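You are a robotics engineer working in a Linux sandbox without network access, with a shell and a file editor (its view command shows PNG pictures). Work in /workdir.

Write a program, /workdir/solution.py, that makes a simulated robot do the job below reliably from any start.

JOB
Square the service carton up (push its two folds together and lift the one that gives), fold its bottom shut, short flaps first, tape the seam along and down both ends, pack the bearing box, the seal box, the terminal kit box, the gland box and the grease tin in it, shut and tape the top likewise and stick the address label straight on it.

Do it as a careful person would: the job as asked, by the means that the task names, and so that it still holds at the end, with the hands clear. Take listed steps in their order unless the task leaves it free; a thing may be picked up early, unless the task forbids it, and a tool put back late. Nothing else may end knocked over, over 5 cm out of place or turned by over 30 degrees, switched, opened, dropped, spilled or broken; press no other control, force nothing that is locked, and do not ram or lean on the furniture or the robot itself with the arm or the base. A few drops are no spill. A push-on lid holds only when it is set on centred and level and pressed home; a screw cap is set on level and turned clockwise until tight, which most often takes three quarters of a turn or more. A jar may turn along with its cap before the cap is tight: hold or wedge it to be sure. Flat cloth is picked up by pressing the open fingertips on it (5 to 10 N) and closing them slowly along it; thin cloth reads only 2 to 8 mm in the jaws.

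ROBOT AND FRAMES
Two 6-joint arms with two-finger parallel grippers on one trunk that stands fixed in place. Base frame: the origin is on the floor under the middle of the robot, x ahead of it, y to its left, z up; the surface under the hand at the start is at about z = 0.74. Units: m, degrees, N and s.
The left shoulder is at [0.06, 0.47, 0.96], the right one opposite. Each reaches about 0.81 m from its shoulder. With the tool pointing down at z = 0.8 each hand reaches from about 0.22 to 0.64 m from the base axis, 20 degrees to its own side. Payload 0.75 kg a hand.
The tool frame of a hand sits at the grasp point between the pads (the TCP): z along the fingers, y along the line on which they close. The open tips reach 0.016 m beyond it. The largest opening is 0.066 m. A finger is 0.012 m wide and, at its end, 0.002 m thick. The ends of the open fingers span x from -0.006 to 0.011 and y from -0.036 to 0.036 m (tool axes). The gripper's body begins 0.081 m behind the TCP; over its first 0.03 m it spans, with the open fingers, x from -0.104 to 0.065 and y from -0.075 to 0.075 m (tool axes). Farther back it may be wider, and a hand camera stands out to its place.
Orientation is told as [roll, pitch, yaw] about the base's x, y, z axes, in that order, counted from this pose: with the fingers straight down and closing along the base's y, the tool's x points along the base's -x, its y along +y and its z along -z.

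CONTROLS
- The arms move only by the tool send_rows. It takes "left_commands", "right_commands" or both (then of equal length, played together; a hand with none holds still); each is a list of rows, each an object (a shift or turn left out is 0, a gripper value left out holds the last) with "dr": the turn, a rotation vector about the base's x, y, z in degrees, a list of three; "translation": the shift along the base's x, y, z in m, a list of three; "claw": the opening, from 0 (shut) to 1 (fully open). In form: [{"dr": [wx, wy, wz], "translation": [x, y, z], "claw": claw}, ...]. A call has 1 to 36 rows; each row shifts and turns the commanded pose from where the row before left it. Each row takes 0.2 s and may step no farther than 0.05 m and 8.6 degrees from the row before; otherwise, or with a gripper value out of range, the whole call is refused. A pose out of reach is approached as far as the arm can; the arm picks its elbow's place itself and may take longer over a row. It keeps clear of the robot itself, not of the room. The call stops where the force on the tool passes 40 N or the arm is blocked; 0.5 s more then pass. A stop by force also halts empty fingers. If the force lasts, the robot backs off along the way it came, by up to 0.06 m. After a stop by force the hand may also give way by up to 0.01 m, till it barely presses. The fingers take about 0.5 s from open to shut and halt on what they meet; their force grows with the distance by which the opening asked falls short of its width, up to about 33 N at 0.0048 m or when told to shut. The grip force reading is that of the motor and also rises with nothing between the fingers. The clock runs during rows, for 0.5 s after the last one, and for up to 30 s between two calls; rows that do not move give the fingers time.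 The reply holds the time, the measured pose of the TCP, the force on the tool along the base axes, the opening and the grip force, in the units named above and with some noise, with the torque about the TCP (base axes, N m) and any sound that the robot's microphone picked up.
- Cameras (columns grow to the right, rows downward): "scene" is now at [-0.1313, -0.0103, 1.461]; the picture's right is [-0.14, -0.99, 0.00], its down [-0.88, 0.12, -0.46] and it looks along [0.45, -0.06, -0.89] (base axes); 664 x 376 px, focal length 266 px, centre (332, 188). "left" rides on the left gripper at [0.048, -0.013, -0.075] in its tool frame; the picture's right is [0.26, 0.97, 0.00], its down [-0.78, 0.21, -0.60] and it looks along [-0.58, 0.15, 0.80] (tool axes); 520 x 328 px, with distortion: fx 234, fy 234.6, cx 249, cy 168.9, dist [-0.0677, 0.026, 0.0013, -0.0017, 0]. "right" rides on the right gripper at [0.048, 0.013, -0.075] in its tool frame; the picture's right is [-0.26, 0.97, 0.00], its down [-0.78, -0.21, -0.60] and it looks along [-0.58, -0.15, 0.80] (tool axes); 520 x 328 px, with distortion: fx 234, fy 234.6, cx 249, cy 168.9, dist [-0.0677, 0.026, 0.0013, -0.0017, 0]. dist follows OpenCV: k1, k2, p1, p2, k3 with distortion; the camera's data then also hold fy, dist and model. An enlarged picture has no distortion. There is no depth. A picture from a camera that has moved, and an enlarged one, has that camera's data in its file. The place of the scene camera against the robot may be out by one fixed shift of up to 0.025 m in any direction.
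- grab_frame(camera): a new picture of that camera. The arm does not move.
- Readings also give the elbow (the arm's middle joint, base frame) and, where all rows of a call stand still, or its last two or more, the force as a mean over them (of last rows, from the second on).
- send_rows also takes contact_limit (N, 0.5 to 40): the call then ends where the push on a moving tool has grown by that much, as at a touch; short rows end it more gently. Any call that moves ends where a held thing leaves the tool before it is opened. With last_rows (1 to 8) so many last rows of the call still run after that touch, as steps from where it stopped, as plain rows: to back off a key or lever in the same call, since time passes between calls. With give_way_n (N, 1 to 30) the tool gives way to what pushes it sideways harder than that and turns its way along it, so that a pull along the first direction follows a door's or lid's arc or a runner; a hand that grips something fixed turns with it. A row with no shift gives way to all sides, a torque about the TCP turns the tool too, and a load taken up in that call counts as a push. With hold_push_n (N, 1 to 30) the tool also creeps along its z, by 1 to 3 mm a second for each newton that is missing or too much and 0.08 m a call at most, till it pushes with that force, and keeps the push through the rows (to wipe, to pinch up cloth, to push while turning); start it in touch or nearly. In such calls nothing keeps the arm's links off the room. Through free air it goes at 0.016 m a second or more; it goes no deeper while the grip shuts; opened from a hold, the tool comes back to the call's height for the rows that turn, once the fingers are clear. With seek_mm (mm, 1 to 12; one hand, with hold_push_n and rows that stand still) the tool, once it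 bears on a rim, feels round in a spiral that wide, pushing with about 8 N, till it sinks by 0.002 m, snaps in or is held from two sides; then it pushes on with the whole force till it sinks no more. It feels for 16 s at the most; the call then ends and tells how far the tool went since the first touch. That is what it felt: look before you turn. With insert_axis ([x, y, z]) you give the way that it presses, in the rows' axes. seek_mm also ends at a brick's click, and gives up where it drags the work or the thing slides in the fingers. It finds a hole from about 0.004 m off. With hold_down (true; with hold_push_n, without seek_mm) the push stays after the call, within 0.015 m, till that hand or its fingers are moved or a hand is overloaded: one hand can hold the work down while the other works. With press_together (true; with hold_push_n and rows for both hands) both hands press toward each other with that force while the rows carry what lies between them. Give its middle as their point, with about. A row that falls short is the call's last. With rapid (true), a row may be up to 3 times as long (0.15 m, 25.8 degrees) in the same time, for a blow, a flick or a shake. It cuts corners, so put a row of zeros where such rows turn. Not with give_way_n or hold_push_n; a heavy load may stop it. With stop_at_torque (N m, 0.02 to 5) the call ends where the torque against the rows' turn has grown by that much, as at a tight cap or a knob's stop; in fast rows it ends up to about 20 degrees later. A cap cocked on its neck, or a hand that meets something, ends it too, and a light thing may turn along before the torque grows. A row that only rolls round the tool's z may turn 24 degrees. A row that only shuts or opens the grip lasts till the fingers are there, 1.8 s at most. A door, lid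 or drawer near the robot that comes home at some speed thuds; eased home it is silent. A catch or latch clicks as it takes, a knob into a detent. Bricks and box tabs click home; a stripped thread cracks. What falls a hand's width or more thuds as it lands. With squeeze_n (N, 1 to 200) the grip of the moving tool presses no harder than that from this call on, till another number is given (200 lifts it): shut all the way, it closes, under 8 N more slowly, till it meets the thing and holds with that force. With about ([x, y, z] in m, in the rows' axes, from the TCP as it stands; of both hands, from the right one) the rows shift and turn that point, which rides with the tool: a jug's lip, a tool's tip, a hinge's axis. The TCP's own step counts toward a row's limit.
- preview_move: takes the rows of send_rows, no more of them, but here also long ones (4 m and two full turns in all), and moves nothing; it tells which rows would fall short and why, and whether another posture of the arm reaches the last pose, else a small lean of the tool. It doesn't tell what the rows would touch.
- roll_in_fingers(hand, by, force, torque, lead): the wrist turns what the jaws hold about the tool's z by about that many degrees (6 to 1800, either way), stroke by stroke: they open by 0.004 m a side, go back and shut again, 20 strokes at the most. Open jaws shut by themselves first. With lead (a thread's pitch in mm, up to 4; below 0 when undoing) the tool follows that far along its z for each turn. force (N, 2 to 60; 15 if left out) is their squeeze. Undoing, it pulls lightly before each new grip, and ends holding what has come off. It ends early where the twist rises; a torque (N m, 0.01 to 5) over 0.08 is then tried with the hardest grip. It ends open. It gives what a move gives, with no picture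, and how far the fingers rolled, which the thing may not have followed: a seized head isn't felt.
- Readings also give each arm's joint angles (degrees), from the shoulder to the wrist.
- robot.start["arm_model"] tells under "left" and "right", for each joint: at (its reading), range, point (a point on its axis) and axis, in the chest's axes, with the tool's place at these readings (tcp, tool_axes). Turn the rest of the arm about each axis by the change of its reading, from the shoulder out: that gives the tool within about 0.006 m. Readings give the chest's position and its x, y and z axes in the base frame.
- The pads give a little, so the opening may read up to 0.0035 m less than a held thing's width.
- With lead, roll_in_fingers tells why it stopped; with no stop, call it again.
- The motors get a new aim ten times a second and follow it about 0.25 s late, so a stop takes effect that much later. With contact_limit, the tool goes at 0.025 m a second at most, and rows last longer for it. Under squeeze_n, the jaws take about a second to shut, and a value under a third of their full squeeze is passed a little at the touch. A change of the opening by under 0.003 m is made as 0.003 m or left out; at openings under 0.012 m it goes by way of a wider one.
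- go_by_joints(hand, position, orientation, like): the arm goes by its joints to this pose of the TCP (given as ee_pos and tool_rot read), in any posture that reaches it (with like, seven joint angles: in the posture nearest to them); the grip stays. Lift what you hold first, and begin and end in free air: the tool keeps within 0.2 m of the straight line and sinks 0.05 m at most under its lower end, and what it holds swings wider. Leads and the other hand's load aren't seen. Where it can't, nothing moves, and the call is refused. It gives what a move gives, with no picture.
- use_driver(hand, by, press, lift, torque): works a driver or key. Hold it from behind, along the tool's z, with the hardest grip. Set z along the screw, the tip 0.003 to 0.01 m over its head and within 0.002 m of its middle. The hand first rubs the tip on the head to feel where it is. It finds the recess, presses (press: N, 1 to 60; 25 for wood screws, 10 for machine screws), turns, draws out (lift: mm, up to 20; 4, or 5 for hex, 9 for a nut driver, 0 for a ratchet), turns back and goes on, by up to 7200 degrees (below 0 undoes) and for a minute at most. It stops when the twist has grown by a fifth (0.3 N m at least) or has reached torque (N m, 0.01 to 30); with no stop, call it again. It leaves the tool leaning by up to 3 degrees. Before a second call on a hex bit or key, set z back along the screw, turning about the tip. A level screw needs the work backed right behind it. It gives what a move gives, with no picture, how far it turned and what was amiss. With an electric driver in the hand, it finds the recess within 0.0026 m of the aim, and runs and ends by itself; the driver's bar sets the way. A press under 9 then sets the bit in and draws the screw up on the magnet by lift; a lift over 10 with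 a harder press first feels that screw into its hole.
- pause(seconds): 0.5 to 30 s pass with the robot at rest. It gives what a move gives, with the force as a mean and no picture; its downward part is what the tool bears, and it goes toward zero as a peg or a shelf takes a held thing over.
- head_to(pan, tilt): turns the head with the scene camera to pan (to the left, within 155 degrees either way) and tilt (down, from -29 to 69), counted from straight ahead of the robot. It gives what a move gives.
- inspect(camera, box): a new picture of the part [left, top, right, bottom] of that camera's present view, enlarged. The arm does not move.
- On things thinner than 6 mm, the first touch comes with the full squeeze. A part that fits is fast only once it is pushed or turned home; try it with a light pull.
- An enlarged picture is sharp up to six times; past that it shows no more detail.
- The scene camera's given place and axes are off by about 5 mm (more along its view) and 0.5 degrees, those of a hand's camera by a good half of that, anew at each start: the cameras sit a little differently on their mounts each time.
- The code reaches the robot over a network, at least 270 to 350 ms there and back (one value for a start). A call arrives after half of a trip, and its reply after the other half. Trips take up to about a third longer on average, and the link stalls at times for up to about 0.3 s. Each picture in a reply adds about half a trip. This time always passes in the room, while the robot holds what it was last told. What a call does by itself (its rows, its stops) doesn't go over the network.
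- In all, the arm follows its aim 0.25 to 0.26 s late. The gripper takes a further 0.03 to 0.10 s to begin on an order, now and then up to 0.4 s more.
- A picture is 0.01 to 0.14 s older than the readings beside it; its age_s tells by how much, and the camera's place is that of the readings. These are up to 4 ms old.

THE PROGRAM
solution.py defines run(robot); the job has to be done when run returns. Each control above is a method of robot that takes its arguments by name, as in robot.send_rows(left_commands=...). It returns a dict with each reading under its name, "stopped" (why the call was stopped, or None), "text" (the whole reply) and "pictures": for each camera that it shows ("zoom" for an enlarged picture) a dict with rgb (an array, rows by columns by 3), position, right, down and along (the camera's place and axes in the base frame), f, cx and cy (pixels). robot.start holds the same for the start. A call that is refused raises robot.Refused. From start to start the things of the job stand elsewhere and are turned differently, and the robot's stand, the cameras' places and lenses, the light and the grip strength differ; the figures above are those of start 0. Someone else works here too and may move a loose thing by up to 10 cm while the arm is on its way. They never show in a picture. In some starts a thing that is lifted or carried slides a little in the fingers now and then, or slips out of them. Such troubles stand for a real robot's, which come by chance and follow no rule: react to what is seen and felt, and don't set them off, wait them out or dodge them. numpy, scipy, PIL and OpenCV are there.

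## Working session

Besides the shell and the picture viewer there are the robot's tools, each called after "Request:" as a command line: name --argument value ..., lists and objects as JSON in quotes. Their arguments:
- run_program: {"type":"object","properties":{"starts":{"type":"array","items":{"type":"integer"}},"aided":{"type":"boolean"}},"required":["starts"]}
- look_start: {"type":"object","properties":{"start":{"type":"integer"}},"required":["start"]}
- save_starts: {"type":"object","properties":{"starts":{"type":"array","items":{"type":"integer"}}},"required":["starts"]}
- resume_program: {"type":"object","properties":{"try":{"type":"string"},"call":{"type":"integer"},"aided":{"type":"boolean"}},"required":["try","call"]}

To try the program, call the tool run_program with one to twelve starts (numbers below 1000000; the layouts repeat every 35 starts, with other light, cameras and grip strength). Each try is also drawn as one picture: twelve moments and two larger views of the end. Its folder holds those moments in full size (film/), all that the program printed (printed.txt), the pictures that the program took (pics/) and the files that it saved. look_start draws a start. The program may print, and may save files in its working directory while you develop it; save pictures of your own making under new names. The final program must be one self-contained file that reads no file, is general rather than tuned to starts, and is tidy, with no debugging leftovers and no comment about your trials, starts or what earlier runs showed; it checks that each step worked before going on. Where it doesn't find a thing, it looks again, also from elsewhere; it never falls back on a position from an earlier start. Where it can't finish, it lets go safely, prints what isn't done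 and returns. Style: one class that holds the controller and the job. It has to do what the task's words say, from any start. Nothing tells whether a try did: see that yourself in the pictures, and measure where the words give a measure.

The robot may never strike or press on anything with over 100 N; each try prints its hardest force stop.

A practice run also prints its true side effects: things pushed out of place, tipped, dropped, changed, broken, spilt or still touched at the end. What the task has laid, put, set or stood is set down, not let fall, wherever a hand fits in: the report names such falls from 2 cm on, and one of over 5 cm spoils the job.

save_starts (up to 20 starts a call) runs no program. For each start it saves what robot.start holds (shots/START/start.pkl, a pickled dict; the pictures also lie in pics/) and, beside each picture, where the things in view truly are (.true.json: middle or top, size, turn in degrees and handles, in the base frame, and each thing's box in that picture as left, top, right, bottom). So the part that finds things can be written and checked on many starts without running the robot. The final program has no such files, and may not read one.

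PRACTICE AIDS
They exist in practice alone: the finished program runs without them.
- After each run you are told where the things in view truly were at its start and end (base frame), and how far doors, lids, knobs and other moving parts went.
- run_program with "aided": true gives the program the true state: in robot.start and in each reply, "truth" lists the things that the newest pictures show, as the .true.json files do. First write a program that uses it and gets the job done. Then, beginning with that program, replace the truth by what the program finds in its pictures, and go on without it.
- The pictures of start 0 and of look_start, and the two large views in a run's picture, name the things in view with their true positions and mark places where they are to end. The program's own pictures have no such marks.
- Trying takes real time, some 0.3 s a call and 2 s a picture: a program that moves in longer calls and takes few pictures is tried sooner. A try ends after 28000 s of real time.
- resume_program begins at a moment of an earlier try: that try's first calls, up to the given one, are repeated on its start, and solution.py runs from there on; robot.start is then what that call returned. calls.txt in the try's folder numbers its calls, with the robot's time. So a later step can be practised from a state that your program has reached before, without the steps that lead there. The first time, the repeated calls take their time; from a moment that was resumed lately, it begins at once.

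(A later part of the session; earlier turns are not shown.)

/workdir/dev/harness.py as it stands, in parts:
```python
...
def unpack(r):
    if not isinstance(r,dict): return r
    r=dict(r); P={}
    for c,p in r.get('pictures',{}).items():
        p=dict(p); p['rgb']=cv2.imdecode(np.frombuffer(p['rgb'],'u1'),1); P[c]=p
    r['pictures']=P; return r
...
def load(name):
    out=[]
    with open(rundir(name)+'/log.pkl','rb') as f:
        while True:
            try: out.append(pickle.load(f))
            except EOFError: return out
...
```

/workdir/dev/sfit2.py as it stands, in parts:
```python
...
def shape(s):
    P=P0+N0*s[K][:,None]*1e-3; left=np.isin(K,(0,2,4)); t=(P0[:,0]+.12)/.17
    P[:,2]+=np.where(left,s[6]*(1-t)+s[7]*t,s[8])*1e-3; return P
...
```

Request:
run_program --starts '[6,11,3,22]' --aided true

```text
start 6: the program ran to its end; ended at 1962 s after 1008 calls; force stops 0; side effects: none; picture: runs/110_start6/film.png
truly, at the start (base frame, m): service carton middle [0.417, -0.001, 0.742], turned -99.0 degrees; bearing box middle [0.415, 0.254, 0.757], turned -90.0 degrees; service carton inside top [0.373, 0.006, 0.828], turned -99.0 degrees; seal box middle [0.491, 0.376, 0.752], turned -146.0 degrees; terminal kit box middle [0.615, 0.081, 0.758], turned 119.0 degrees; gland box middle [0.328, 0.357, 0.756], turned -91.0 degrees; grease tin middle [0.303, -0.321, 0.758], turned -98.0 degrees; address label middle [0.622, 0.298, 0.815], turned -96.0 degrees; service carton back bottom flap middle [0.298, -0.154, 0.752], turned to 0.0 degrees (shut 90.0, open 0.0); service carton front bottom flap middle [0.324, 0.014, 0.742], turned to 0.0 degrees (shut 90.0, open 0.0); service carton left bottom flap middle [0.333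, 0.048, 0.749], turned to 0.0 degrees (shut 90.0, open 0.0); service carton back wall middle [0.391, -0.169, 0.752], turned to 178.0 degrees (shut 90.0, open 0.0); service carton left wall middle [0.422, 0.034, 0.749], turned to 2.0 degrees (shut 90.0, open 0.0); label feeder middle [0.648, 0.295, 0.777], turned -96.0 degrees; parcel tape roll middle [0.49, 0.515, 0.764], turned -90.0 degrees; service carton left top flap middle [0.511, 0.02, 0.749], turned to 0.0 degrees (shut 90.0, open 0.0)
truly, at the end (base frame, m): service carton middle [0.309, -0.136, 0.792], turned 153.0 degrees; address label middle [0.33, -0.099, 0.845], turned -117.0 degrees; service carton front top flap middle [0.329, -0.097, 0.843], turned to 90.2 degrees (shut 90.0, open 0.0); service carton left top flap middle [0.422, -0.094, 0.839], turned to 90.0 degrees (shut 90.0, open 0.0); service carton right top flap middle [0.28, -0.026, 0.839], turned to 90.0 degrees (shut 90.0, open 0.0); service carton back top flap middle [0.374, -0.023, 0.843], turned to 89.8 degrees (shut 90.0, open 0.0); service carton left wall middle [0.46, -0.115, 0.792], turned to 92.1 degrees (shut 90.0, open 0.0); service carton right wall middle [0.243, -0.005, 0.792], turned to 92.1 degrees (shut 90.0, open 0.0); service carton back wall middle [0.393, 0.016, 0.792], turned to 87.9 degrees (shut 90.0, open 0.0); red tape gun middle [0.524, -0.388, 0.769], turned 26.0 degrees
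truly, parts that move: service carton back bottom flap turns from 90 (shut) to 0 (open) degrees: 0 at the start, 0 to 90.4 on the way, 90 at the end; service carton front bottom flap turns from 90 (shut) to 0 (open) degrees: 0 at the start, -0.5 to 90.3 on the way, 90 at the end; service carton left bottom flap turns from 90 (shut) to 0 (open) degrees: 0 at the start, -39.8 to 151.7 on the way, 89.7 at the end; service carton back wall turns from 90 (shut) to 0 (open) degrees: 178 at the start, 45 to 178 on the way, 87.9 at the end; service carton left wall turns from 90 (shut) to 0 (open) degrees: 2 at the start, 2 to 135 on the way, 92.1 at the end; service carton left top flap turns from 90 (shut) to 0 (open) degrees: 0 at the start, 0 to 131.6 on the way, 90 at the end; service carton back top flap turns from 90 (shut) to 0 (open) degrees: 0 at the start, -29.3 to 90.3 on the way, 89.8 at the end; service carton front top flap turns from 90 (shut) to 0 (open) degrees: 0 at the start, -72.3 to 90.3 on the way, 90.2 at the end
END 32

start 11: the program ran to its end; ended at 2236 s after 1150 calls; force stops 0; side effects: none; picture: runs/110_start11/film.png
truly, at the start (base frame, m): service carton middle [0.34, -0.015, 0.742], turned -90.0 degrees; bearing box middle [0.23, 0.175, 0.757], turned -86.0 degrees; service carton inside top [0.295, -0.015, 0.828], turned -90.0 degrees; seal box middle [0.324, 0.357, 0.752], turned -162.0 degrees; terminal kit box middle [0.376, 0.165, 0.758], turned -170.0 degrees; gland box middle [0.255, 0.261, 0.756], turned -92.0 degrees; grease tin middle [0.22, -0.37, 0.758], turned -90.0 degrees; address label middle [0.49, 0.23, 0.815], turned -90.0 degrees; service carton left wall middle [0.34, 0.02, 0.749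], turned to 2.0 degrees (shut 90.0, open 0.0); service carton front top flap middle [0.434, -0.015, 0.742], turned to 0.0 degrees (shut 90.0, open 0.0); service carton left top flap middle [0.43, 0.02, 0.749], turned to 0.0 degrees (shut 90.0, open 0.0); service carton back wall middle [0.34, -0.185, 0.752], turned to 178.0 degrees (shut 90.0, open 0.0); label feeder middle [0.516, 0.23, 0.777], turned -90.0 degrees; service carton front bottom flap middle [0.246, -0.015, 0.742], turned to 0.0 degrees (shut 90.0, open 0.0); service carton left bottom flap middle [0.25, 0.02, 0.749], turned to 0.0 degrees (shut 90.0, open 0.0); service carton back top flap middle [0.434, -0.185, 0.752], turned to 0.0 degrees (shut 90.0, open 0.0)
truly, at the end (base frame, m): service carton middle [0.303, -0.129, 0.792], turned 152.0 degrees; address label middle [0.327, -0.093, 0.845], turned -118.0 degrees; service carton front top flap middle [0.324, -0.09, 0.843], turned to 90.2 degrees (shut 90.0, open 0.0); service carton left top flap middle [0.417, -0.089, 0.839], turned to 90.0 degrees (shut 90.0, open 0.0); service carton right top flap middle [0.277, -0.018, 0.839], turned to 90.0 degrees (shut 90.0, open 0.0); service carton back top flap middle [0.37, -0.016, 0.843], turned to 89.8 degrees (shut 90.0, open 0.0); service carton left wall middle [0.455, -0.111, 0.792], turned to 92.1 degrees (shut 90.0, open 0.0); red tape gun middle [0.376, -0.444, 0.769], turned 15.0 degrees; label feeder middle [0.516, 0.23, 0.777], turned -90.0 degrees; service carton back wall middle [0.39, 0.022, 0.792], turned to 87.9 degrees (shut 90.0, open 0.0); service carton right wall middle [0.239, 0.004, 0.792], turned to 92.1 degrees (shut 90.0, open 0.0); parcel tape roll middle [0.39, 0.465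, 0.764], turned -90.0 degrees
truly, parts that move: service carton left wall turns from 90 (shut) to 0 (open) degrees: 2 at the start, 2 to 135 on the way, 92.1 at the end; service carton front top flap turns from 90 (shut) to 0 (open) degrees: 0 at the start, -73.3 to 90.3 on the way, 90.2 at the end; service carton left top flap turns from 90 (shut) to 0 (open) degrees: 0 at the start, 0 to 131.7 on the way, 90 at the end; service carton back wall turns from 90 (shut) to 0 (open) degrees: 178 at the start, 45 to 178 on the way, 87.9 at the end; service carton front bottom flap turns from 90 (shut) to 0 (open) degrees: 0 at the start, -0.2 to 90.4 on the way, 90 at the end; service carton left bottom flap turns from 90 (shut) to 0 (open) degrees: 0 at the start, -39.5 to 151.9 on the way, 89.7 at the end; service carton back top flap turns from 90 (shut) to 0 (open) degrees: 0 at the start, -28.4 to 90.3 on the way, 89.8 at the end; service carton back bottom flap turns from 90 (shut) to 0 (open) degrees: 0 at the start, 0 to 90.3 on the way, 90 at the end
END 32

start 3: the program ran to its end; ended at 1648 s after 874 calls; force stops 0; side effects: none; picture: runs/110_start3/film.png
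truly, at the start (base frame, m): service carton middle [0.383, -0.044, 0.742], turned -78.0 degrees; bearing box middle [0.301, 0.198, 0.757], turned -79.0 degrees; service carton inside top [0.34, -0.054, 0.828], turned -78.0 degrees; seal box middle [0.471, 0.362, 0.752], turned 91.0 degrees; terminal kit box middle [0.399, 0.159, 0.758], turned 70.0 degrees; gland box middle [0.325, 0.336, 0.756], turned -97.0 degrees; grease tin middle [0.258, -0.345, 0.758], turned -90.0 degrees; address label middle [0.568, 0.11, 0.815], turned -59.0 degrees; service carton front bottom flap middle [0.292, -0.064, 0.742], turned to 0.0 degrees (shut 90.0, open 0.0); service carton left bottom flap middle [0.288, -0.029, 0.749], turned to 0.0 degrees (shut 90.0, open 0.0); service carton left wall middle [0.376, -0.01, 0.749], turned to 2.0 degrees (shut 90.0, open 0.0); service carton back bottom flap middle [0.328, -0.23, 0.752], turned to 0.0 degrees (shut 90.0, open 0.0); service carton back wall middle [0.42, -0.21, 0.752], turned to 178.0 degrees (shut 90.0, open 0.0); service carton front top flap middle [0.475, -0.024, 0.742], turned to 0.0 degrees (shut 90.0, open 0.0); service carton left top flap middle [0.463, 0.009, 0.749], turned to 0.0 degrees (shut 90.0, open 0.0); service carton back top flap middle [0.511, -0.19, 0.752], turned to 0.0 degrees (shut 90.0, open 0.0)
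truly, at the end (base frame, m): service carton middle [0.417, -0.093, 0.792], turned -154.0 degrees; bearing box middle [0.406, 0.032, 0.765], turned -66.0 degrees; service carton inside top [0.379, -0.014, 0.749], turned -154.0 degrees; seal box middle [0.311, -0.092, 0.76], turned -146.0 degrees; terminal kit box middle [0.369, -0.059, 0.765], turned 27.0 degrees; gland box middle [0.43, -0.036, 0.763], turned -155.0 degrees; grease tin middle [0.258, -0.345, 0.758], turned -90.0 degrees; address label middle [0.568, 0.11, 0.815], turned -59.0 degrees; service carton right top flap middle [0.267, -0.07, 0.883], turned to 0.0 degrees (shut 90.0, open 0.0); service carton back top flap middle [0.334, 0.064, 0.888], turned to -7.1 degrees (shut 90.0, open 0.0); service carton front top flap middle [0.43, -0.12, 0.875], turned to -42.6 degrees (shut 90.0, open 0.0); service carton right wall middle [0.267, -0.069, 0.793], turned to 87.7 degrees (shut 90.0, open 0.0); service carton left top flap middle [0.486, 0.036, 0.883], turned to 0.0 degrees (shut 90.0, open 0.0); service carton back wall middle [0.336, 0.061, 0.794], turned to 92.3 degrees (shut 90.0, open 0.0); red tape gun middle [0.47, -0.415, 0.769], turned -4.0 degrees; service carton right bottom flap middle [0.305, -0.049, 0.746], turned to 89.7 degrees (shut 90.0, open 0.0)
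truly, parts that move: service carton front bottom flap turns from 90 (shut) to 0 (open) degrees: 0 at the start, -0.4 to 90.4 on the way, 89.4 at the end; service carton left bottom flap turns from 90 (shut) to 0 (open) degrees: 0 at the start, -40.1 to 152 on the way, 89.7 at the end; service carton left wall turns from 90 (shut) to 0 (open) degrees: 2 at the start, 2 to 135 on the way, 87.7 at the end; service carton back bottom flap turns from 90 (shut) to 0 (open) degrees: 0 at the start, 0 to 90.4 on the way, 89.4 at the end; service carton back wall turns from 90 (shut) to 0 (open) degrees: 178 at the start, 45 to 178 on the way, 92.3 at the end; service carton front top flap turns from 90 (shut) to 0 (open) degrees: 0 at the start, -73.5 to 1.6 on the way, -42.6 at the end; service carton left top flap turns from 90 (shut) to 0 (open) degrees: 0 at the start, 0 to 0 on the way, 0 at the end; service carton back top flap turns from 90 (shut) to 0 (open) degrees: 0 at the start, -30.2 to 2.3 on the way, -7.1 at the end
TROUBLE 20 pack_tin the grease tin cannot be picked up
TROUBLE 20 pack_tin the grease tin cannot be picked up

start 22: the program ran to its end; ended at 992 s after 503 calls; force stops 7, the hardest at 50 N; side effects: sp carton front top is still touched; picture: runs/110_start22/film.png
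truly, at the start (base frame, m): service carton middle [0.468, 0.151, 0.742], turned -101.0 degrees; bearing box middle [0.329, 0.31, 0.757], turned -56.0 degrees; service carton inside top [0.424, 0.16, 0.828], turned -101.0 degrees; seal box middle [0.328, 0.411, 0.752], turned 161.0 degrees; terminal kit box middle [0.432, 0.358, 0.758], turned -9.0 degrees; gland box middle [0.436, 0.493, 0.756], turned -68.0 degrees; grease tin middle [0.307, -0.217, 0.758], turned -65.0 degrees; address label middle [0.612, 0.404, 0.815], turned -78.0 degrees; service carton back bottom flap middle [0.344, 0.002, 0.752], turned to 0.0 degrees (shut 90.0, open 0.0); service carton front bottom flap middle [0.376, 0.169, 0.742], turned to 0.0 degrees (shut 90.0, open 0.0); service carton back wall middle [0.436, -0.016, 0.752], turned to 178.0 degrees (shut 90.0, open 0.0); service carton left bottom flap middle [0.386, 0.203, 0.749], turned to 0.0 degrees (shut 90.0, open 0.0); service carton left wall middle [0.475, 0.186, 0.749], turned to 2.0 degrees (shut 90.0, open 0.0); service carton back top flap middle [0.528, -0.033, 0.752], turned to 0.0 degrees (shut 90.0, open 0.0); parcel tape roll middle [0.49, 0.615, 0.764], turned -90.0 degrees; service carton front top flap middle [0.56, 0.134, 0.742], turned to 0.0 degrees (shut 90.0, open 0.0)
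truly, at the end (base frame, m): service carton middle [0.36, -0.167, 0.792], turned 176.0 degrees; bearing box middle [0.327, 0.313, 0.757], turned -51.0 degrees; service carton inside top [0.366, -0.081, 0.748], turned 176.0 degrees; seal box middle [0.328, 0.411, 0.752], turned 161.0 degrees; terminal kit box middle [0.432, 0.358, 0.758], turned -9.0 degrees; gland box middle [0.436, 0.493, 0.756], turned -68.0 degrees; grease tin middle [0.307, -0.217, 0.758], turned -65.0 degrees; address label middle [0.612, 0.404, 0.815], turned -78.0 degrees; service carton back top flap middle [0.367, 0.015, 0.885], turned to -12.6 degrees (shut 90.0, open 0.0); service carton front top flap middle [0.359, -0.181, 0.884], turned to -18.2 degrees (shut 90.0, open 0.0); service carton back wall middle [0.367, 0.006, 0.792], turned to 92.2 degrees (shut 90.0, open 0.0); service carton right top flap middle [0.242, -0.072, 0.882], turned to 0.0 degrees (shut 90.0, open 0.0); service carton left top flap middle [0.485, -0.09, 0.882], turned to -0.0 degrees (shut 90.0, open 0.0); service carton right wall middle [0.242, -0.071, 0.792], turned to 87.8 degrees (shut 90.0, open 0.0); service carton back bottom flap middle [0.363, -0.037, 0.742], turned to 90.0 degrees (shut 90.0, open 0.0); service carton left wall middle [0.485, -0.09, 0.792], turned to 87.8 degrees (shut 90.0, open 0.0)
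truly, parts that move: service carton back bottom flap turns from 90 (shut) to 0 (open) degrees: 0 at the start, -0.7 to 90.4 on the way, 90 at the end; service carton front bottom flap turns from 90 (shut) to 0 (open) degrees: 0 at the start, -0.5 to 90.3 on the way, 90 at the end; service carton back wall turns from 90 (shut) to 0 (open) degrees: 178 at the start, 45 to 178 on the way, 92.2 at the end; service carton left bottom flap turns from 90 (shut) to 0 (open) degrees: 0 at the start, -40.4 to 151.3 on the way, 89.7 at the end; service carton left wall turns from 90 (shut) to 0 (open) degrees: 2 at the start, 2 to 135 on the way, 87.8 at the end; service carton back top flap turns from 90 (shut) to 0 (open) degrees: 0 at the start, -30.2 to 4.3 on the way, -12.6 at the end; service carton front top flap turns from 90 (shut) to 0 (open) degrees: 0 at the start, -33.2 to 5.5 on the way, -18.2 at the end; service carton left top flap turns from 90 (shut) to 0 (open) degrees: 0 at the start, 0 to 0 on the way, -0 at the end
TROUBLE 15 open_front_flap a move was cut short (stopped in row 7 (right hand): the force on the tool passed its limit at 40 N (the readings are from after the stop); the commanded pose is now the measured one)
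TROUBLE 15 open_front_flap a move was cut short (stopped in row 7 (right hand): the force on the tool passed its limit at 50 N (the readings are from after the stop); the commanded pose is now the measured one)
```

```bash
cd /workdir; cat /tmp/syn.txt | cut -c1-400 | grep -i "fail\|drag out\|gun\|NEAR\|real\|TROUBLE"; echo; grep -h "drag\|gun slid\|TROUBLE" runs/110_start6/dbg.txt runs/110_start11/dbg.txt | cut -c1-200; echo; awk '/STEP 20/{p=1} p' runs/110_start3/dbg.txt | cut -c1-200 | head -24; echo;  awk '/STEP 14/{p=1} p' runs/110_start22/dbg.txt | cut -c1-220
```

```text
111 site [ 0.35 -0.04] line -0.018 slide 0.02 address:19 tape gu:12 | make_room: aside gland box [0.271 0.126]->[0.357 0.32 ] ; make_room: aside terminal kit box [0.509 0.094]->[0.297 0.42 ] ; gun [0.03 0.  ] ; gun [-0.03 -0.  ] ; pack_seals: aside seal box [0.385 0.201]->[0.377 0.22 ] ; gun [0.03 0.  ] ; gun [-0.03 -0.  ]
take_gun                right  stretch 0.440 (101) margin 4 q-5 (100)
put_gun_back            right  stretch 0.439 (111) margin 4 q-5 (100)
take_gunT               right  stretch 0.440 (101) margin 4 q-5 (100)
put_gun_backT           right  stretch 0.439 (111) margin 4 q-5 (100)
NEAR take_gun right grease tin 2 [(-2, 105), (3, 109)]
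NEAR pack_seals left gland box 1 [(0, 122)]
real	2m12.211s

[561] drag out terminal kit box [616m 84m 120.4] [-50m 87m 0] [-34.8 35] 10m 23m
[570] dragged [567m 161m 758m 119 0] | lag 1 6 -4; 4 -2 -3; | [353m -9m 749m -156 91] bb=90 bt=-8 fb=90 ft=-43 lb=90 rb=90 rw=88
[84] drag [342m -18m -90] [342m 7m -90]
[311] gun slid [60m 0m 0] [421m -436m 769m 10 0] | lag 3 2 1; 3 -0 -0; | [353m -60m 921m -28 90] bb=90 bt=-2 fb=90 ft=4 lb=93 rb=92 rw=88
[445] gun slid [-60m -0m -0] [369m -440m 769m 13 0] | lag 0 -4 -1; -0 0 1; | [357m -54m 921m -28 90] bb=90 bt=2 fb=90 lb=92 rb=92 rw=88
[955] gun slid [50m 0m 0] [416m -439m 769m 14 0] | lag -2 1 2; 1 -1 -0; | [356m -58m 748m 152 90] bb=90 bt=90 fb=90 ft=90 lb=90 lt=90 rb=90 rt=90 rw=92
[1091] gun slid [-50m -0m -0] [376m -444m 769m 15 0] | lag 1 -3 -1; -0 -0 1; | [356m -58m 748m 152 90] bb=90 bt=90 fb=90 ft=90 lb=90 lt=90 rb=90 rt=90 rw=92

[654] STEP 20 pack_tin t 1246.1
[660]   seen grease tin 932m [246m -351m 90.6] [258m -345m 758m -90 0]
[662] tape gun [593m -483m -5.1] 713m 978m | [470m -415m 769m -4 0]
[662] room 10m [435 36 0 0 0]
[666] carton [374m -19m 25.5 2.4 2.1 -42.2 -5.5] [524m 586m 820m] | [379m -14m 749m -154 89] bb=89 bt=-7 fb=89 ft=-43 lb=90 rb=90 rw=88
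[669] over grease tin [253m -344m 89.8] 577m [258m -345m 758m -90 0]
[669] TROUBLE in fetch the grease tin is not where it was
[675]   seen grease tin 930m [250m -347m 90.4] [258m -345m 758m -90 0]
[677] tape gun [596m -479m -5.1] 720m 967m | [470m -415m 769m -4 0]
[677] room 10m [435 36 0 0 0]
[681] carton [374m -19m 25.5 1.6 2.2 -42.7 -5.5] [554m 563m 821m] | [379m -14m 749m -154 89] bb=89 bt=-7 fb=89 ft=-43 lb=90 rb=90 rw=88
[684] over grease tin [251m -337m 93.4] 493m [258m -345m 758m -90 0]
[684] TROUBLE in fetch the grease tin is not where it was
[690]   seen grease tin 931m [250m -347m 270.4] [258m -345m 758m -90 0]
[692] tape gun [597m -480m -5.1] 717m 967m | [470m -415m 769m -4 0]
[692] room 10m [255 36 0 0 0]
[696] carton [374m -19m 25.4 1.6 2.1 -41.8 -5.7] [560m 592m 816m] | [379m -14m 749m -154 89] bb=89 bt=-7 fb=89 ft=-43 lb=90 rb=90 rw=88
[699] over grease tin [251m -338m 273.3] 501m [258m -345m 758m -90 0]
[699] TROUBLE in fetch the grease tin is not where it was
[707] tape gun [597m -480m -5.1] 725m 978m | [470m -415m 769m -4 0]
[707] room 10m [435 36 0 0 0]
[707] aside grease tin [250m -347m 90.3] [293m -320m -57.2] [390 20 0 0 0] [120 20 0 0 0]
[710] over grease tin [255m -346m 89.2] 564m [258m -345m 758m -90 0]
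[710] TROUBLE in fetch the grease tin is not where it was

[432] STEP 14 stand_on_bottom t 843.4
[432] leans left:68 right:68
[441] gripped 3m 2m | lag -2 -1 0; -2 1 0; | [475m -30m 931m -118 88] bb=90 bt=-2 fb=90 ft=-2 lb=90 rb=91 rw=88
[444] stood 3m 3m | lag 9 7 -0; 5 -7 -1; | [340m -31m 774m 180 94] bb=90 bt=-25 fb=90 ft=-33 lb=90 rb=91 rw=88
[456] carton [351m -83m -3.5 1.7 950m 37m -10.4] [527m 676m 738m] | [362m -84m 748m 175 90] bb=90 bt=-13 fb=90 ft=-13 lb=90 rb=90 rw=88
[456] STEP 15 open_front_flap t 886.1
[458]   seen bearing box 847m [314m 316m 308.8] [327m 313m 757m -51 0]
[458]   seen seal box 879m [315m 416m 162] [328m 411m 752m 161 0]
[458]   seen terminal kit box 837m [420m 362m 351.8] [432m 358m 758m -9 0]
[458]   seen gland box 521m [709m 528m 354.6] [436m 493m 756m -68 0]
[458]   seen address label 866m [602m 410m 282.7] [612m 404m 815m -78 0]
[460]   seen grease tin 821m [300m -221m 114.5] [307m -217m 758m -65 0]
[462] tape gun [650m -243m 37.1] 560m 804m | [514m -287m 769m 37 0]
[462] packing site [360m 0m 25]
[467] STOP stopped in row 7 (right hand): the force on the tool passed its limit at 42 N (the readings are from after the stop); the commanded pose is now the measured one []
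[469] STOP stopped in row 2 (right hand): the force on the tool passed its limit at 42 N (the readings are from after the stop); the commanded pose is now the measured one []
[471] STOP stopped in row 2 (right hand): the force on the tool passed its limit at 40 N (the readings are from after the stop); the commanded pose is now the measured one []
[472] STOP stopped in row 7 (right hand): the force on the tool passed its limit at 40 N (the readings are from after the stop); the commanded pose is now the measured one []
[472] TROUBLE a move was cut short (stopped in row 7 (right hand): the force on the tool passed its limit at 40 N (the readings are from after the stop); the commanded pose is now the measured one) [1550 1511 1505 589]
[473] STEP 15 open_front_flap t 928.5
[487] carton [353m -82m -3.2] [527m 676m 723m] | [365m -82m 748m 176 90] bb=90 bt=-13 fb=90 ft=-16 lb=90 rb=90 rw=88
[489]   seen bearing box 847m [314m 316m 308.8] [327m 313m 757m -51 0]
[489]   seen seal box 878m [315m 416m 162.1] [328m 411m 752m 161 0]
[489]   seen terminal kit box 838m [421m 362m 351.8] [432m 358m 758m -9 0]
[489]   seen gland box 505m [592m -26m 183.2] [436m 493m 756m -68 0]
[489]   seen address label 863m [602m 410m 282.7] [612m 404m 815m -78 0]
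[491]   seen grease tin 832m [299m -221m 294.6] [307m -217m 758m -65 0]
[493] tape gun [649m -243m 37.1] 549m 782m | [514m -287m 769m 37 0]
[493] packing site [360m 0m 25]
[499] STOP stopped in row 2 (right hand): the force on the tool passed its limit at 46 N (the readings are from after the stop); the commanded pose is now the measured one []
[501] STOP stopped in row 2 (right hand): the force on the tool passed its limit at 46 N (the readings are from after the stop); the commanded pose is now the measured one []
[502] STOP stopped in row 7 (right hand): the force on the tool passed its limit at 50 N (the readings are from after the stop); the commanded pose is now the measured one []
[502] TROUBLE a move was cut short (stopped in row 7 (right hand): the force on the tool passed its limit at 50 N (the readings are from after the stop); the commanded pose is now the measured one) [1550 1511 1505 589]
```

```bash
cd /workdir && awk '/STEP 13/{p=1} /STEP 14/{p=0} p' runs/110_start22/dbg.txt | cut -c1-220; grep -n "def tip_up" -A48 src/30_erect.py | cut -d- -f2- ; python3 - <<'E'
import sys; sys.path.insert(0,'dev')
import harness,cv2,numpy as np
L=harness.load('110_start3'); a=list(harness.unpack(L[669][2])['pictures'].values())[0]['rgb'][:,:,::-1]
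f=cv2.imread('runs/110_start22/fit_0456_carton.png'); g=cv2.imread('runs/110_start22/fit_0432_carton.png')
L=harness.load('110_start22'); z=[cv2.resize(list(harness.unpack(L[n][2])['pictures'].values())[0]['rgb'][:,:,::-1],(548,328)) for n in (441,444)]
top=np.hstack([a]+z); W=max(top.shape[1],f.shape[1])
pad=lambda im:np.pad(im,((0,0),(0,W-im.shape[1]),(0,0)))
cv2.imwrite('dev/v.png',np.vstack([pad(top),pad(g),pad(f)]))
E
```

```text
[404] STEP 13 lay_on_end t 782.2
[411] lifted | lag -1 1 -3; 4 -1 -1; | [352m -31m 933m -1000m 90] bb=90 fb=90 lb=92 rb=92 rw=88
[415] down | lag 0 2 -4; 2 0 -3; | [352m -32m 921m 0 90] bb=90 fb=90 lb=92 rb=92 rw=88
[423] lifted | lag 0 2 -2; -0 -0 -1; | [411m -32m 987m 0 90] bb=90 fb=90 lb=92 rb=92 rw=88
[427] down | lag -1 3 -5; -3 1 -1; | [475m -30m 931m -118 89] bb=90 fb=90 lb=90 rb=91 rw=88
[432] carton [383m -29m -89] [343m 540m 670m] | [475m -30m 931m -118 88] bb=90 fb=90 lb=90 rb=91 rw=88
278:    def tip_up(self, half, upright, lean, above, spread):
        """Takes the lying carton by the two upright flaps that point at the robot, and stands it on its far end.

        The hands lean by `lean`, or less if their reach asks for it, and grip `above` the middle. They spread the flaps
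        on the way, to spare the wrists.
        """
        start, leans = self.carton, {}

        def holding(hand, tip, lift=0., back=0., slant=0.):
            c, s = cos_sin(tip)
            along, body = spin(Y * slant) @ Z, spin(-X * tip)
            flap, toward = (spin(along * SIDE[hand] * -np.interp(tip, (30, 80), (first, spread))) @ -Y
                            for first in (0, 7 * (hand == LEFT)))
            fingers = -toward * cos_sin(leans[hand])[1] - along * cos_sin(leans[hand])[0]
            across = unit(np.cross(along, fingers))
            point = vec((.002 - half[0]) * SIDE[hand], .09 - half[1], 0) + flap * .059 + along * above - fingers * back
            middle = vec(np.radians(slant) * half[2], 0, half[2] * c + half[1] * s + lift)
            place = start + (upright - start) * (min(1, tip / 35), min(1, tip / 35), tip / 90)
            return at(spot(place) + rz(place[2]) @ (middle + body @ point),
                      rz(place[2]) @ body @ np.c_[np.cross(across, fingers), across, fingers])

        def both(*stages, **options):
            self.move(*([holding(hand, *stage) for stage in stages] for hand in HANDS), **options)

        def strain(hand, lean):
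            leans[hand] = lean
            return max(self.strain(hand, holding(hand, *stage), 3) for stage in (approach, (0, 0), (30, .04), (60, .03), (90, 0)))

        approach = 0, .03, .07, self.slant
        leans = {hand: min(lean - vec(0, 6, 12, 18), key=lambda other: strain(hand, other)) for hand in HANDS}
        self.log('leans', leans)  #dev
        self.travel(*(holding(hand, *approach) for hand in HANDS), claw=.8)
        both((0, 0, .06, self.slant))
        self.settle(*HANDS)
        both((0, 0, 0, self.slant), speed=.06)
        self.settle(*HANDS)
        self.grip(0, *HANDS)
        self.note('gripped', self.opening(LEFT), self.opening(RIGHT))  #dev
        self.load = dict.fromkeys(HANDS, (.6, ZERO))
        both((0, .04), speed=.08)
        both((15, .04), (30, .04), (45, .04), (60, .03), (75, .025), (90, .02), turning=30)
        self.load = dict.fromkeys(HANDS, (0, ZERO))
        self.note('stood', self.opening(LEFT), self.opening(RIGHT))  #dev
        both((90, 0), speed=.04)
        self.feel(*HANDS, lag=.003)
        self.grip(.5, *HANDS)
        for out, up in ((spread / 1300, .035), (.05, .02)):
            self.shift(vec(0, out, up), vec(0, -out, up))
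        self.carton, self.slant = upright, 0
```

View /workdir/dev/v.png

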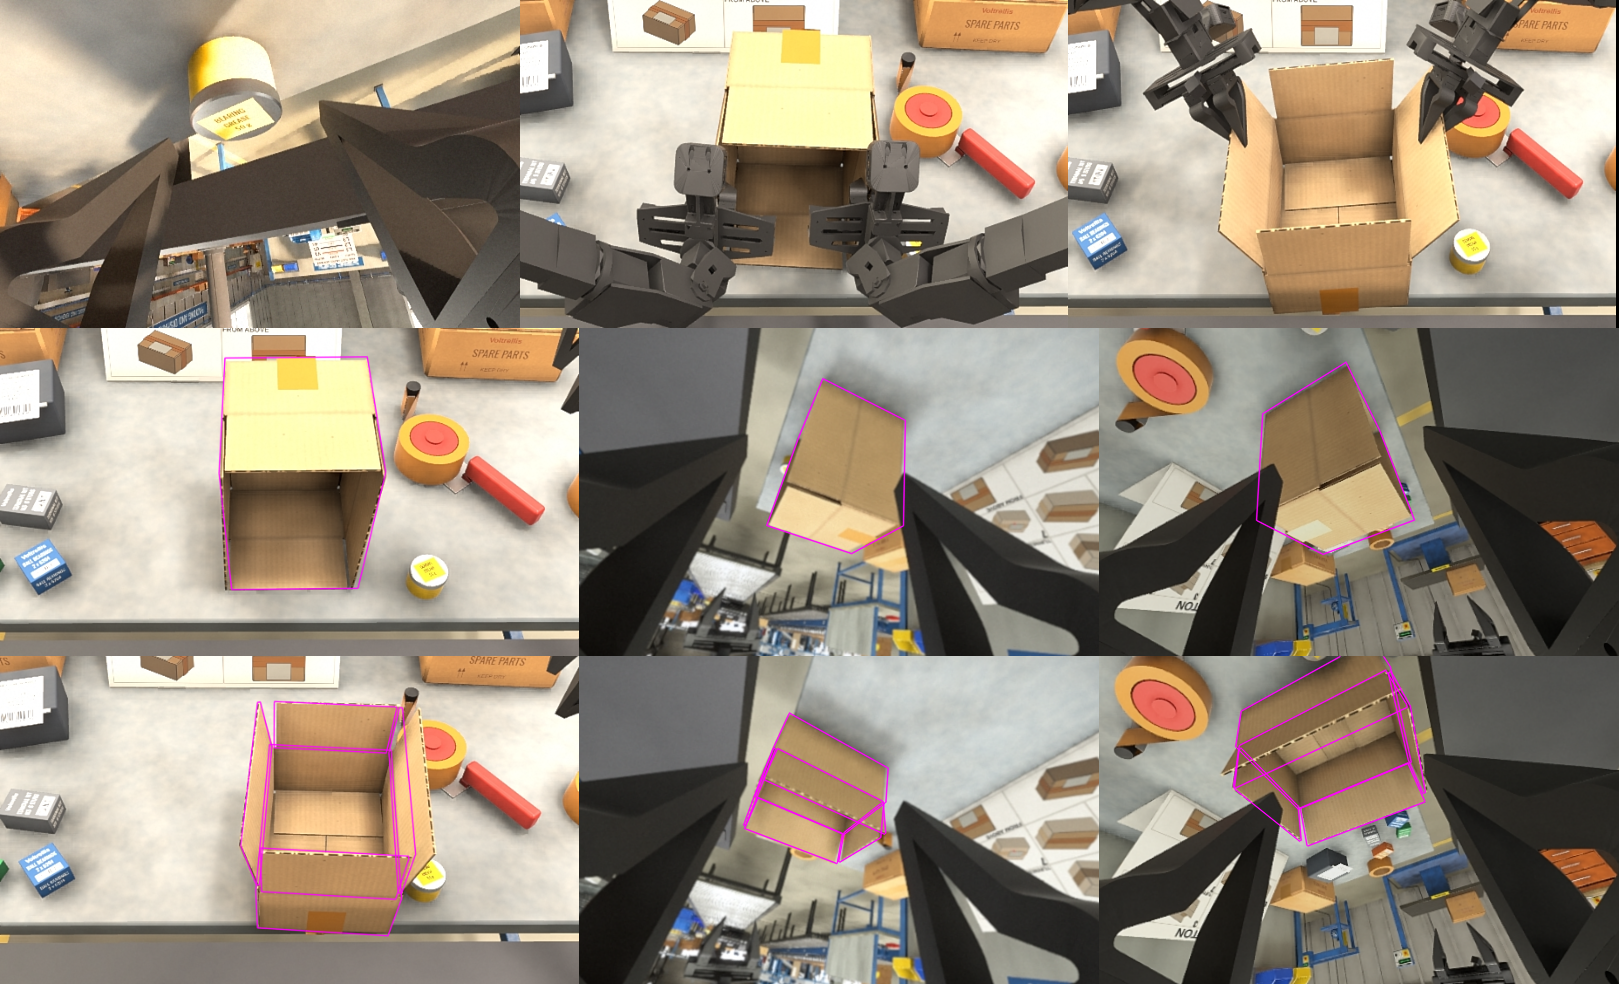

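```bash
cd /workdir && python3 - <<'E'
import sys; sys.path.insert(0,'dev')
import harness,numpy as np
np.set_printoptions(precision=3,suppress=True,linewidth=200)
L=harness.load('110_start22')
for n in range(444,455):
    e=L[n]; r=e[2]
    print(n,e[0],len(e[1].get('right_commands',[])),r['t'],[np.array(r[h+k]) for h in('left','right') for k in('_ee_pos','_ft_force')],r['left_opening'],r['right_opening'],r.get('heard'))
E
for d in runs/1{06,08,10}_start*; do echo $(basename $d) $(grep -A4 "STEP 14" $d/dbg.txt | grep "stood\|\] carton" | sed 's/.*lag \([^|]*\)| *\(\[[^]]*\]\).*\(bt=[-0-9]*\).*\(ft=[-0-9]*\).*/\1 \2 \3 \4/; s/.*carton \(\[[^]]*\]\).*| \(\[[^]]*\]\).*\(bt=[-0-9]*\).*\(ft=[-0-9]*\).*/\1 \2 \3 \4/'); done
```

```text
106_start1
106_start10 12 7 -0; 6 -6 -0; [327m -51m 774m 179 93] bt=-26 ft=-30 [354m -74m -4.9 3.6 -74m -11.4 -11.4] [357m -78m 748m 174 90] bt=-12 ft=-13
106_start14 9 5 0; 5 -6 1; [381m -37m 769m -180 92] bt=-26 ft=-29 [394m -57m -3.4 2.4 1295m -15 -11.9] [381m -37m 769m -180 90] bt=-13 ft=-13
106_start22 6 5 -1; 1 -4 1; [344m -23m 768m 180 91] bt=-28 ft=-29 [364m -69m 665m 5.2 -1188m -14.3 -9.5] [380m -74m 748m 177 90] bt=-13 ft=-12
106_start3 8 9 -1; 5 -6 -1; [335m -52m 777m 180 95] bt=-24 ft=-33 [341m -77m -3.9 6.8 -1215m -6.7 -13.1] [352m -76m 748m 176 90] bt=-13 ft=-16
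106_start4 8 8 -2; 4 -3 0; [336m -43m 769m 179 90] bt=-27 ft=-28 [345m -60m -3.9 7.3 1.8 -14.6 -10.7] [352m -60m 748m 175 90] bt=-12 ft=-13
108_start1 6 5 -0; 3 -2 -1; [335m -46m 767m 179 91] bt=-26 ft=-29 [352m -76m -3 4.4 -1.3 -10.5 -10.6] [356m -80m 748m 177 90] bt=-11 ft=-12
108_start11
108_start12 9 6 -1; 4 -5 -0; [334m -45m 770m 180 93] bt=-25 ft=-30 [341m -57m -2.2 2.8 844m -16 -12.7] [346m -54m 748m 178 90] bt=-13 ft=-14
108_start6 6 6 -0; 3 -4 -0; [339m -46m 767m 179 92] bt=-25 ft=-30 [353m -56m -3.4 1.3 2.2 -13.4 -11.5] [357m -58m 748m 176 90] bt=-12 ft=-12
108_start8 9 7 -1; 4 -5 -2; [333m -46m 773m 180 91] bt=-27 ft=-29 [347m -64m -347m 8 -6.4 -7.8 -4.5] [376m -101m 748m 175 90] bt=-15 ft=-14
108_start9 7 4 0; 3 -4 -2; [332m -43m 768m 180 92] bt=-26 ft=-30 [342m -44m -1.3 731m 1.7 -14.2 -10.8] [343m -43m 748m 178 90] bt=-12 ft=-12
110_start11 6 5 -2; 2 -3 -1; [335m -40m 770m 179 90] bt=-27 ft=-28 [357m -74m -5.4 3 1087m -13.7 -10.4] [360m -72m 748m 174 90] bt=-11 ft=-12
110_start22 9 7 -0; 5 -7 -1; [340m -31m 774m 180 94] bt=-25 ft=-33 [351m -83m -3.5 1.7 950m 37m -10.4] [362m -84m 748m 175 90] bt=-13 ft=-13
110_start3 8 8 -3; 5 -7 -1; [336m -51m 778m 180 94] bt=-25 ft=-32 [341m -79m -4.6 2.9 -701m -6.8 -13] [350m -77m 748m 176 90] bt=-13 ft=-16
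110_start6 8 7 -1; 3 -4 -1; [333m -47m 769m 179 92] bt=-25 ft=-29 [345m -54m -4.6 2.1 1.6 -13.6 -11.5] [350m -56m 748m 175 90] bt=-12 ft=-12Traceback (most recent call last):
  File "<stdin>", line 7, in <module>
KeyError: 't'
```

```bash
cd /workdir && python3 - <<'E'
import sys; sys.path.insert(0,'dev')
import harness,numpy as np
np.set_printoptions(precision=3,suppress=True,linewidth=200)
L=harness.load('110_start22')
for n in range(443,455):
    e=L[n]; r=e[2]
    if 'left_ee_pos' in r: print(n,e[0],len(e[1].get('right_commands',[])),*[np.array(r[h+k]) for h in('left','right') for k in('_ee_pos','_ft_force')],r['left_opening'],r['right_opening'],r.get('heard'))
E
ls runs/110_start22/film | head -20
```

```text
443 send_rows 19 [0.369 0.093 0.928] [-9.7  1.6 -0.6] [ 0.373 -0.136  0.925] [-8.6 -0.2 -1.9] 0.0026 0.0026 None
445 send_rows 4 [0.372 0.094 0.908] [ 0.7 -3.6  5.4] [ 0.375 -0.136  0.905] [3.2 4.7 3.6] 0.0026 0.0024 None
446 send_rows 2 [0.372 0.093 0.908] [ 0.5 -4.1  7.7] [ 0.375 -0.138  0.903] [1.9 1.5 5. ] 0.0026 0.0024 None
447 send_rows 2 [0.373 0.092 0.907] [ 0.  -4.4  7.5] [ 0.376 -0.139  0.899] [1.2 1.9 5.7] 0.0026 0.0024 None
448 send_rows 2 [0.373 0.092 0.907] [ 0.9 -4.4  6.7] [ 0.376 -0.139  0.895] [0.5 2.3 5.1] 0.0026 0.0024 None
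449 send_rows 2 [0.372 0.093 0.908] [-5.3 -1.6 -1.7] [ 0.374 -0.138  0.895] [-2.1  3.  -2.6] 0.0024 0.0024 None
450 send_rows 5 [0.375 0.097 0.907] [ 4.7 -5.6 -3.9] [ 0.375 -0.139  0.895] [ 3.2  4.3 -4.8] 0.0338 0.0336 None
451 send_rows 3 [0.37  0.114 0.941] [  9.5 -12.4  -3.7] [ 0.369 -0.155  0.931] [ 9.8 12.  -3.5] 0.0342 0.0341 None
452 send_rows 3 [0.379 0.175 0.958] [ 9.2 -4.4 -2.7] [ 0.378 -0.218  0.95 ] [ 4.8  2.1 -3.1] 0.0334 0.0334 None
453 send_rows 19 [0.294 0.257 1.121] [ 6.9 -2.8  2.9] [ 0.297 -0.261  1.116] [6.6 4.6 3.2] 0.0659 0.0659 None
00_0s.png
01_41s.png
02_94s.png
03_152s.png
04_211s.png
05_306s.png
06_368s.png
07_525s.png
08_665s.png
09_821s.png
10_929s.png
11_992s.png
```

```bash
cd /workdir && for d in runs/1{08,10}_start*; do echo $(basename $d) $(grep -A4 "STEP 4 " $d/dbg.txt | grep "stood\|\] carton" | sed 's/.*lag \([^|]*\)| *\(\[[^]]*\]\).*/\1 \2/; s/.*carton \(\[[^]]*\]\).*| \(\[[^]]*\]\)\(.*\)/\1 \2 \3/'); done; sed -n '/def square_up/,/def tip_up/p' src/30_erect.py | tail -48; sed -n '/def stand_up/,/def hold_flaps/p' src/30_erect.py
```

```text
108_start1 3 2 -1; 2 -1 -1; [329m -28m 942m -90 91] [334m -36m -91.3 -19.1 -18.7 1.9 -1011m] [334m -35m 921m -91 90] lb=-19 rb=-20 rw=88
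108_start11 3 4 -1; 4 -2 -0; [328m -25m 943m -90 91] [336m -28m -90.9 -19.8 -20.4 1222m 429m] [337m -21m 921m -90 90] lb=-20 rb=-20 rw=88
108_start12 3 1 0; 3 -1 1; [330m -23m 939m -90 91] [333m -25m -90.3 -19.7 -18 1283m 306m] [333m -20m 921m -90 90] lb=-20 rb=-19 rw=89
108_start6 2 4 1; 5 -3 -1; [348m -28m 942m -90 91] [358m -35m -93.6 -20.5 -20.9 1.7 835m] [355m -34m 921m -92 90] lb=-20 rb=-20 rw=87
108_start8 3 2 -0; 3 -3 1; [344m -27m 942m -90 91] [347m -28m -91 -19.7 -20.6 7.3 -375m] [350m -27m 921m -90 90] lb=-19 rb=-20 rw=88
108_start9 4 1 1; -0 -2 1; [328m -21m 940m -88 90] [332m -32m -90.3 -16.7 -22.9 651m -1055m] [331m -27m 921m -89 90] lb=-19 rb=-19 rw=87
110_start11 3 1 2; 1 1 -1; [328m -24m 937m -90 91] [335m -13m -88.7 -19.9 -20.5 990m -226m] [335m -8m 921m -88 90] lb=-20 rb=-19 rw=89
110_start22 3 2 0; 2 -1 2; [345m -5m 939m -89 91] [346m -27m -92.5 -19.6 -18.7 5.1 -30m] [354m -24m 921m -91 90] lb=-19 rb=-20 rw=87
110_start3 2 2 2; 3 -2 -3; [330m -25m 943m -90 91] [334m -12m -89.2 -19.5 -18.5 1.9 355m] [336m -7m 921m -89 90] lb=-20 rb=-19 rw=89
110_start6 3 2 -1; 3 -2 2; [345m -27m 941m -90 91] [352m -44m -92.5 -19.5 -20.5 4.5 -261m] [353m -44m 921m -92 90] lb=-20 rb=-21 rw=88
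        self.move(*beside_folds(.08), claw={LEFT: 0}, rest=3)
        self.settle(*HANDS)
        self.lower(*HANDS, by=.055)
        self.settle(*HANDS)
        self.lower(*HANDS, by=.015)
        self.feel(*HANDS)
        beside, stop = self.goal[RIGHT], self.carton_point(LEFT)
        self.log('bench', stop, self.carton_point(RIGHT, PUSHING_PAD))  #dev
        if max(stop[2], self.carton_point(RIGHT, PUSHING_PAD)[2]) > .006:
            raise Trouble('the fingers have not got down to the bench')
        for hover in (.009, .0105, .0075, .009, .012, .006):
            self.move(self.backing(stop, force=-Z * 5), shifted(beside, Z * hover))
            self.settle(RIGHT)
            for _ in range(14):
                self.shift(right=-u * .004, speed=.03)
                self.settle(RIGHT, rounds=1, along=(Y, Z))
                if self.lag(RIGHT) @ u < -.006:
                    break
            stop, fold = self.carton_point(LEFT), self.carton_point(RIGHT, PUSHING_PAD)
            self.move(*opened(2, 16), rows=4, sliding=0)
            flat = span()
            self.note('pushed', stop, fold, flat, picture=False)  #dev
            for angle, force in ((6, 18), (13, 15), (20, 11), (30, 7)):
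                self.move(*opened(angle, force), rows=4, speed=.05)
            self.note('angle', angle, span() - flat, self.carton_point(RIGHT, PUSHING_PAD) - fold - swing(angle))  #dev
            if -.017 < span() - flat < -.006:
                break
            self.move(*opened(2, 6), speed=.05)
            self.move(right=shifted(beside, Z * .03))
        else:
            raise Trouble('the carton does not open')
        for stage in self.squaring_stages(self.slide):
            self.move(*opened(*stage), rows=4, speed=.035, turning=20)
            if stage[0] in (64, 86, 102): self.note('open', stage[0])  #dev
        self.move(right=corner(103, 1, 8), claw=1, rows=3)
        self.shift(left=Z * .06 - u * .14)
        self.move(right=[corner(110, 1, 5), corner(120, 0, 4), corner(130, 0, 4), corner(137, 0, 5)], rows=3, speed=.05)
        self.call('pause', seconds=5)
        self.note('over')  #dev
        self.move(right=[corner(angle) for angle in (127, 117, 107, 97)], speed=.06)
        self.shift(right=u * .02 + Z * .03)
        self.shift(right=u * .06 + Z * .05)
        self.carton = moved(self.carton, self.slide)
        self.slant, = self.find_carton(lambda slant: lying_carton(ON_ITS_SIDE, *slant), [8], [10])
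        if abs(self.slant) > 30:
            raise Trouble('the carton has not stayed open')

    def tip_up(self, half, upright, lean, above, spread):
    def stand_up(self):
        """Stands the open carton bottom up on its top flaps."""
        self.tip_up(ON_ITS_SIDE, vec(max(self.site[0] - .015, self.edge + .1), self.site[1] + .015, -90), 62, .04, 40)
        self.find_standing(-15, 0)

    def fold_short_flaps(self, deepest):
        """Folds both at once, and holds them far past square until their creases have set."""
        def flaps(angle, push=0.):
            lean = np.interp(angle, (0, 60, 90, 145), (8, 20, 28, 18))
            radius = np.interp(angle, (-45, -20, 0, 30, 60), (.095, .072, .06, .056, .054))     # keeps the carton down
            return [self.on_flap(-X * SIDE[hand], angle, aim(90 - 90 * SIDE[hand], lean), radius, push=push) for hand in HANDS]

        self.travel(*(shifted(waypoint, Z * .06) for waypoint in flaps(-45)), claw=1)
        self.move(*flaps(-45))
        self.settle(*HANDS)
        for angle in (-30, -15, 0, 15, 30, 45, 60, 75, 90, 105, 120, (120 + deepest) / 2, deepest):
            self.move(*flaps(angle, np.interp(angle, (-30, 0, 90, 145), (0, 2.5, 3, 4.5))), speed=.05, rows=2)
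            if angle in (90, 120): self.note('short', angle)  #dev
            if angle > 50:
                self.settle(*HANDS, along=[Y])      # the grippers only just pass between the long flaps
        self.call('pause', seconds=20)
        self.note('short')  #dev
        for angle in (120, 90, 70, 50):
            self.move(*flaps(angle, 2 * (angle > 90)), speed=.08)
        self.shift(vec(0, .04, .07), vec(0, -.04, .07))

    def fold_short_bottom_flaps(self):
        self.fold_short_flaps(146)
        self.find_standing(90, 0, 5)

    def taping_place(self):
        """Where the right arm has reach to spare at both ends of the seam."""
        return vec(self.site[0], max(self.site[1] - .025, -.06), SITE[2] + 80 * (SITE[0] - self.site[0]))

    def turn_lengthwise(self):
        """Takes the carton by its front flap and turns it till the seam points away from the robot."""
        def holding(share, lift=0.):
            place = self.carton + (goal - self.carton) * share
            return at(spot(place, self.rim + .056 + lift) - rz(place[2]) @ Y * HALF_CARTON[1], aim(place[2], (place[2] - goal[2]) / 4))

        goal = self.taping_place()
        for _ in range(3):
            self.travel(right=holding(0, .05), claw=.7)
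            self.settle(RIGHT)
            self.move(right=holding(0), speed=.06)
            self.grip(0, RIGHT)
            self.move(right=[holding(share, .004) for share in np.linspace(0, 1, 7)], speed=.05, turning=25)
            self.move(right=holding(1))
            self.settle(RIGHT)
            self.grip(.6, RIGHT)
            self.move(right=holding(1, .06))
            self.carton = goal
            self.find_standing(90, 0, 5)
            if np.all(np.abs(self.carton - goal) < (.012, .015, 4)):
                return
        raise Trouble('the carton does not stay where it is put')

    def fold_long_flaps(self):
        """Folds one after the other, each while the other hand backs the carton up.

        A short flap that stands a little high jams one of them, until the other one has pressed it down.
        """
        rotations = {LEFT: aim(-90, 55), RIGHT: aim(90, 45)}

        def flap(hand, angle, radius=.066, gap=.004, push=0.):
            return self.on_flap(Y * SIDE[hand], angle, rotations[hand], radius, gap, push)

        def fold(hand, other, height):
            self.move(**{hand: flap(hand, 0, gap=.02), other: flap(other, 0, height, .022)})
            self.settle(*HANDS)
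            for angle, push in ((0, 0), (15, 6), (30, 6), (50, 5), (70, 4), (86, 4)):
                self.move(**{hand: flap(hand, angle, push=push), other: flap(other, 0, height, .003, push * cos_sin(angle)[0])},
                          speed=.04, rows=3)
                if angle in (30, 86): self.note('long', angle)  #dev
                if np.linalg.norm(self.lag(hand)) > .018:
                    break
            self.move(**{hand: [flap(hand, angle * share) for share in (.8, .45)] + [flap(hand, 0, gap=.02)],
                         other: flap(other, 0, height, .022)})
            return angle > 80

        self.travel(flap(LEFT, 0, .1, .06), flap(RIGHT, 0, .11, .06))
        folded = fold(LEFT, RIGHT, .025 if self.rim == RIM_ON_FLAPS else -.012)
        if not (fold(RIGHT, LEFT, -.012) and (folded or fold(LEFT, RIGHT, -.012))):
            raise Trouble('a long flap is jammed')
        self.move(flap(LEFT, 0, .1, .04), flap(RIGHT, 0, .1, .04), speed=.1)
        self.find_standing(90, 48)

    def hold_flaps(self):
```

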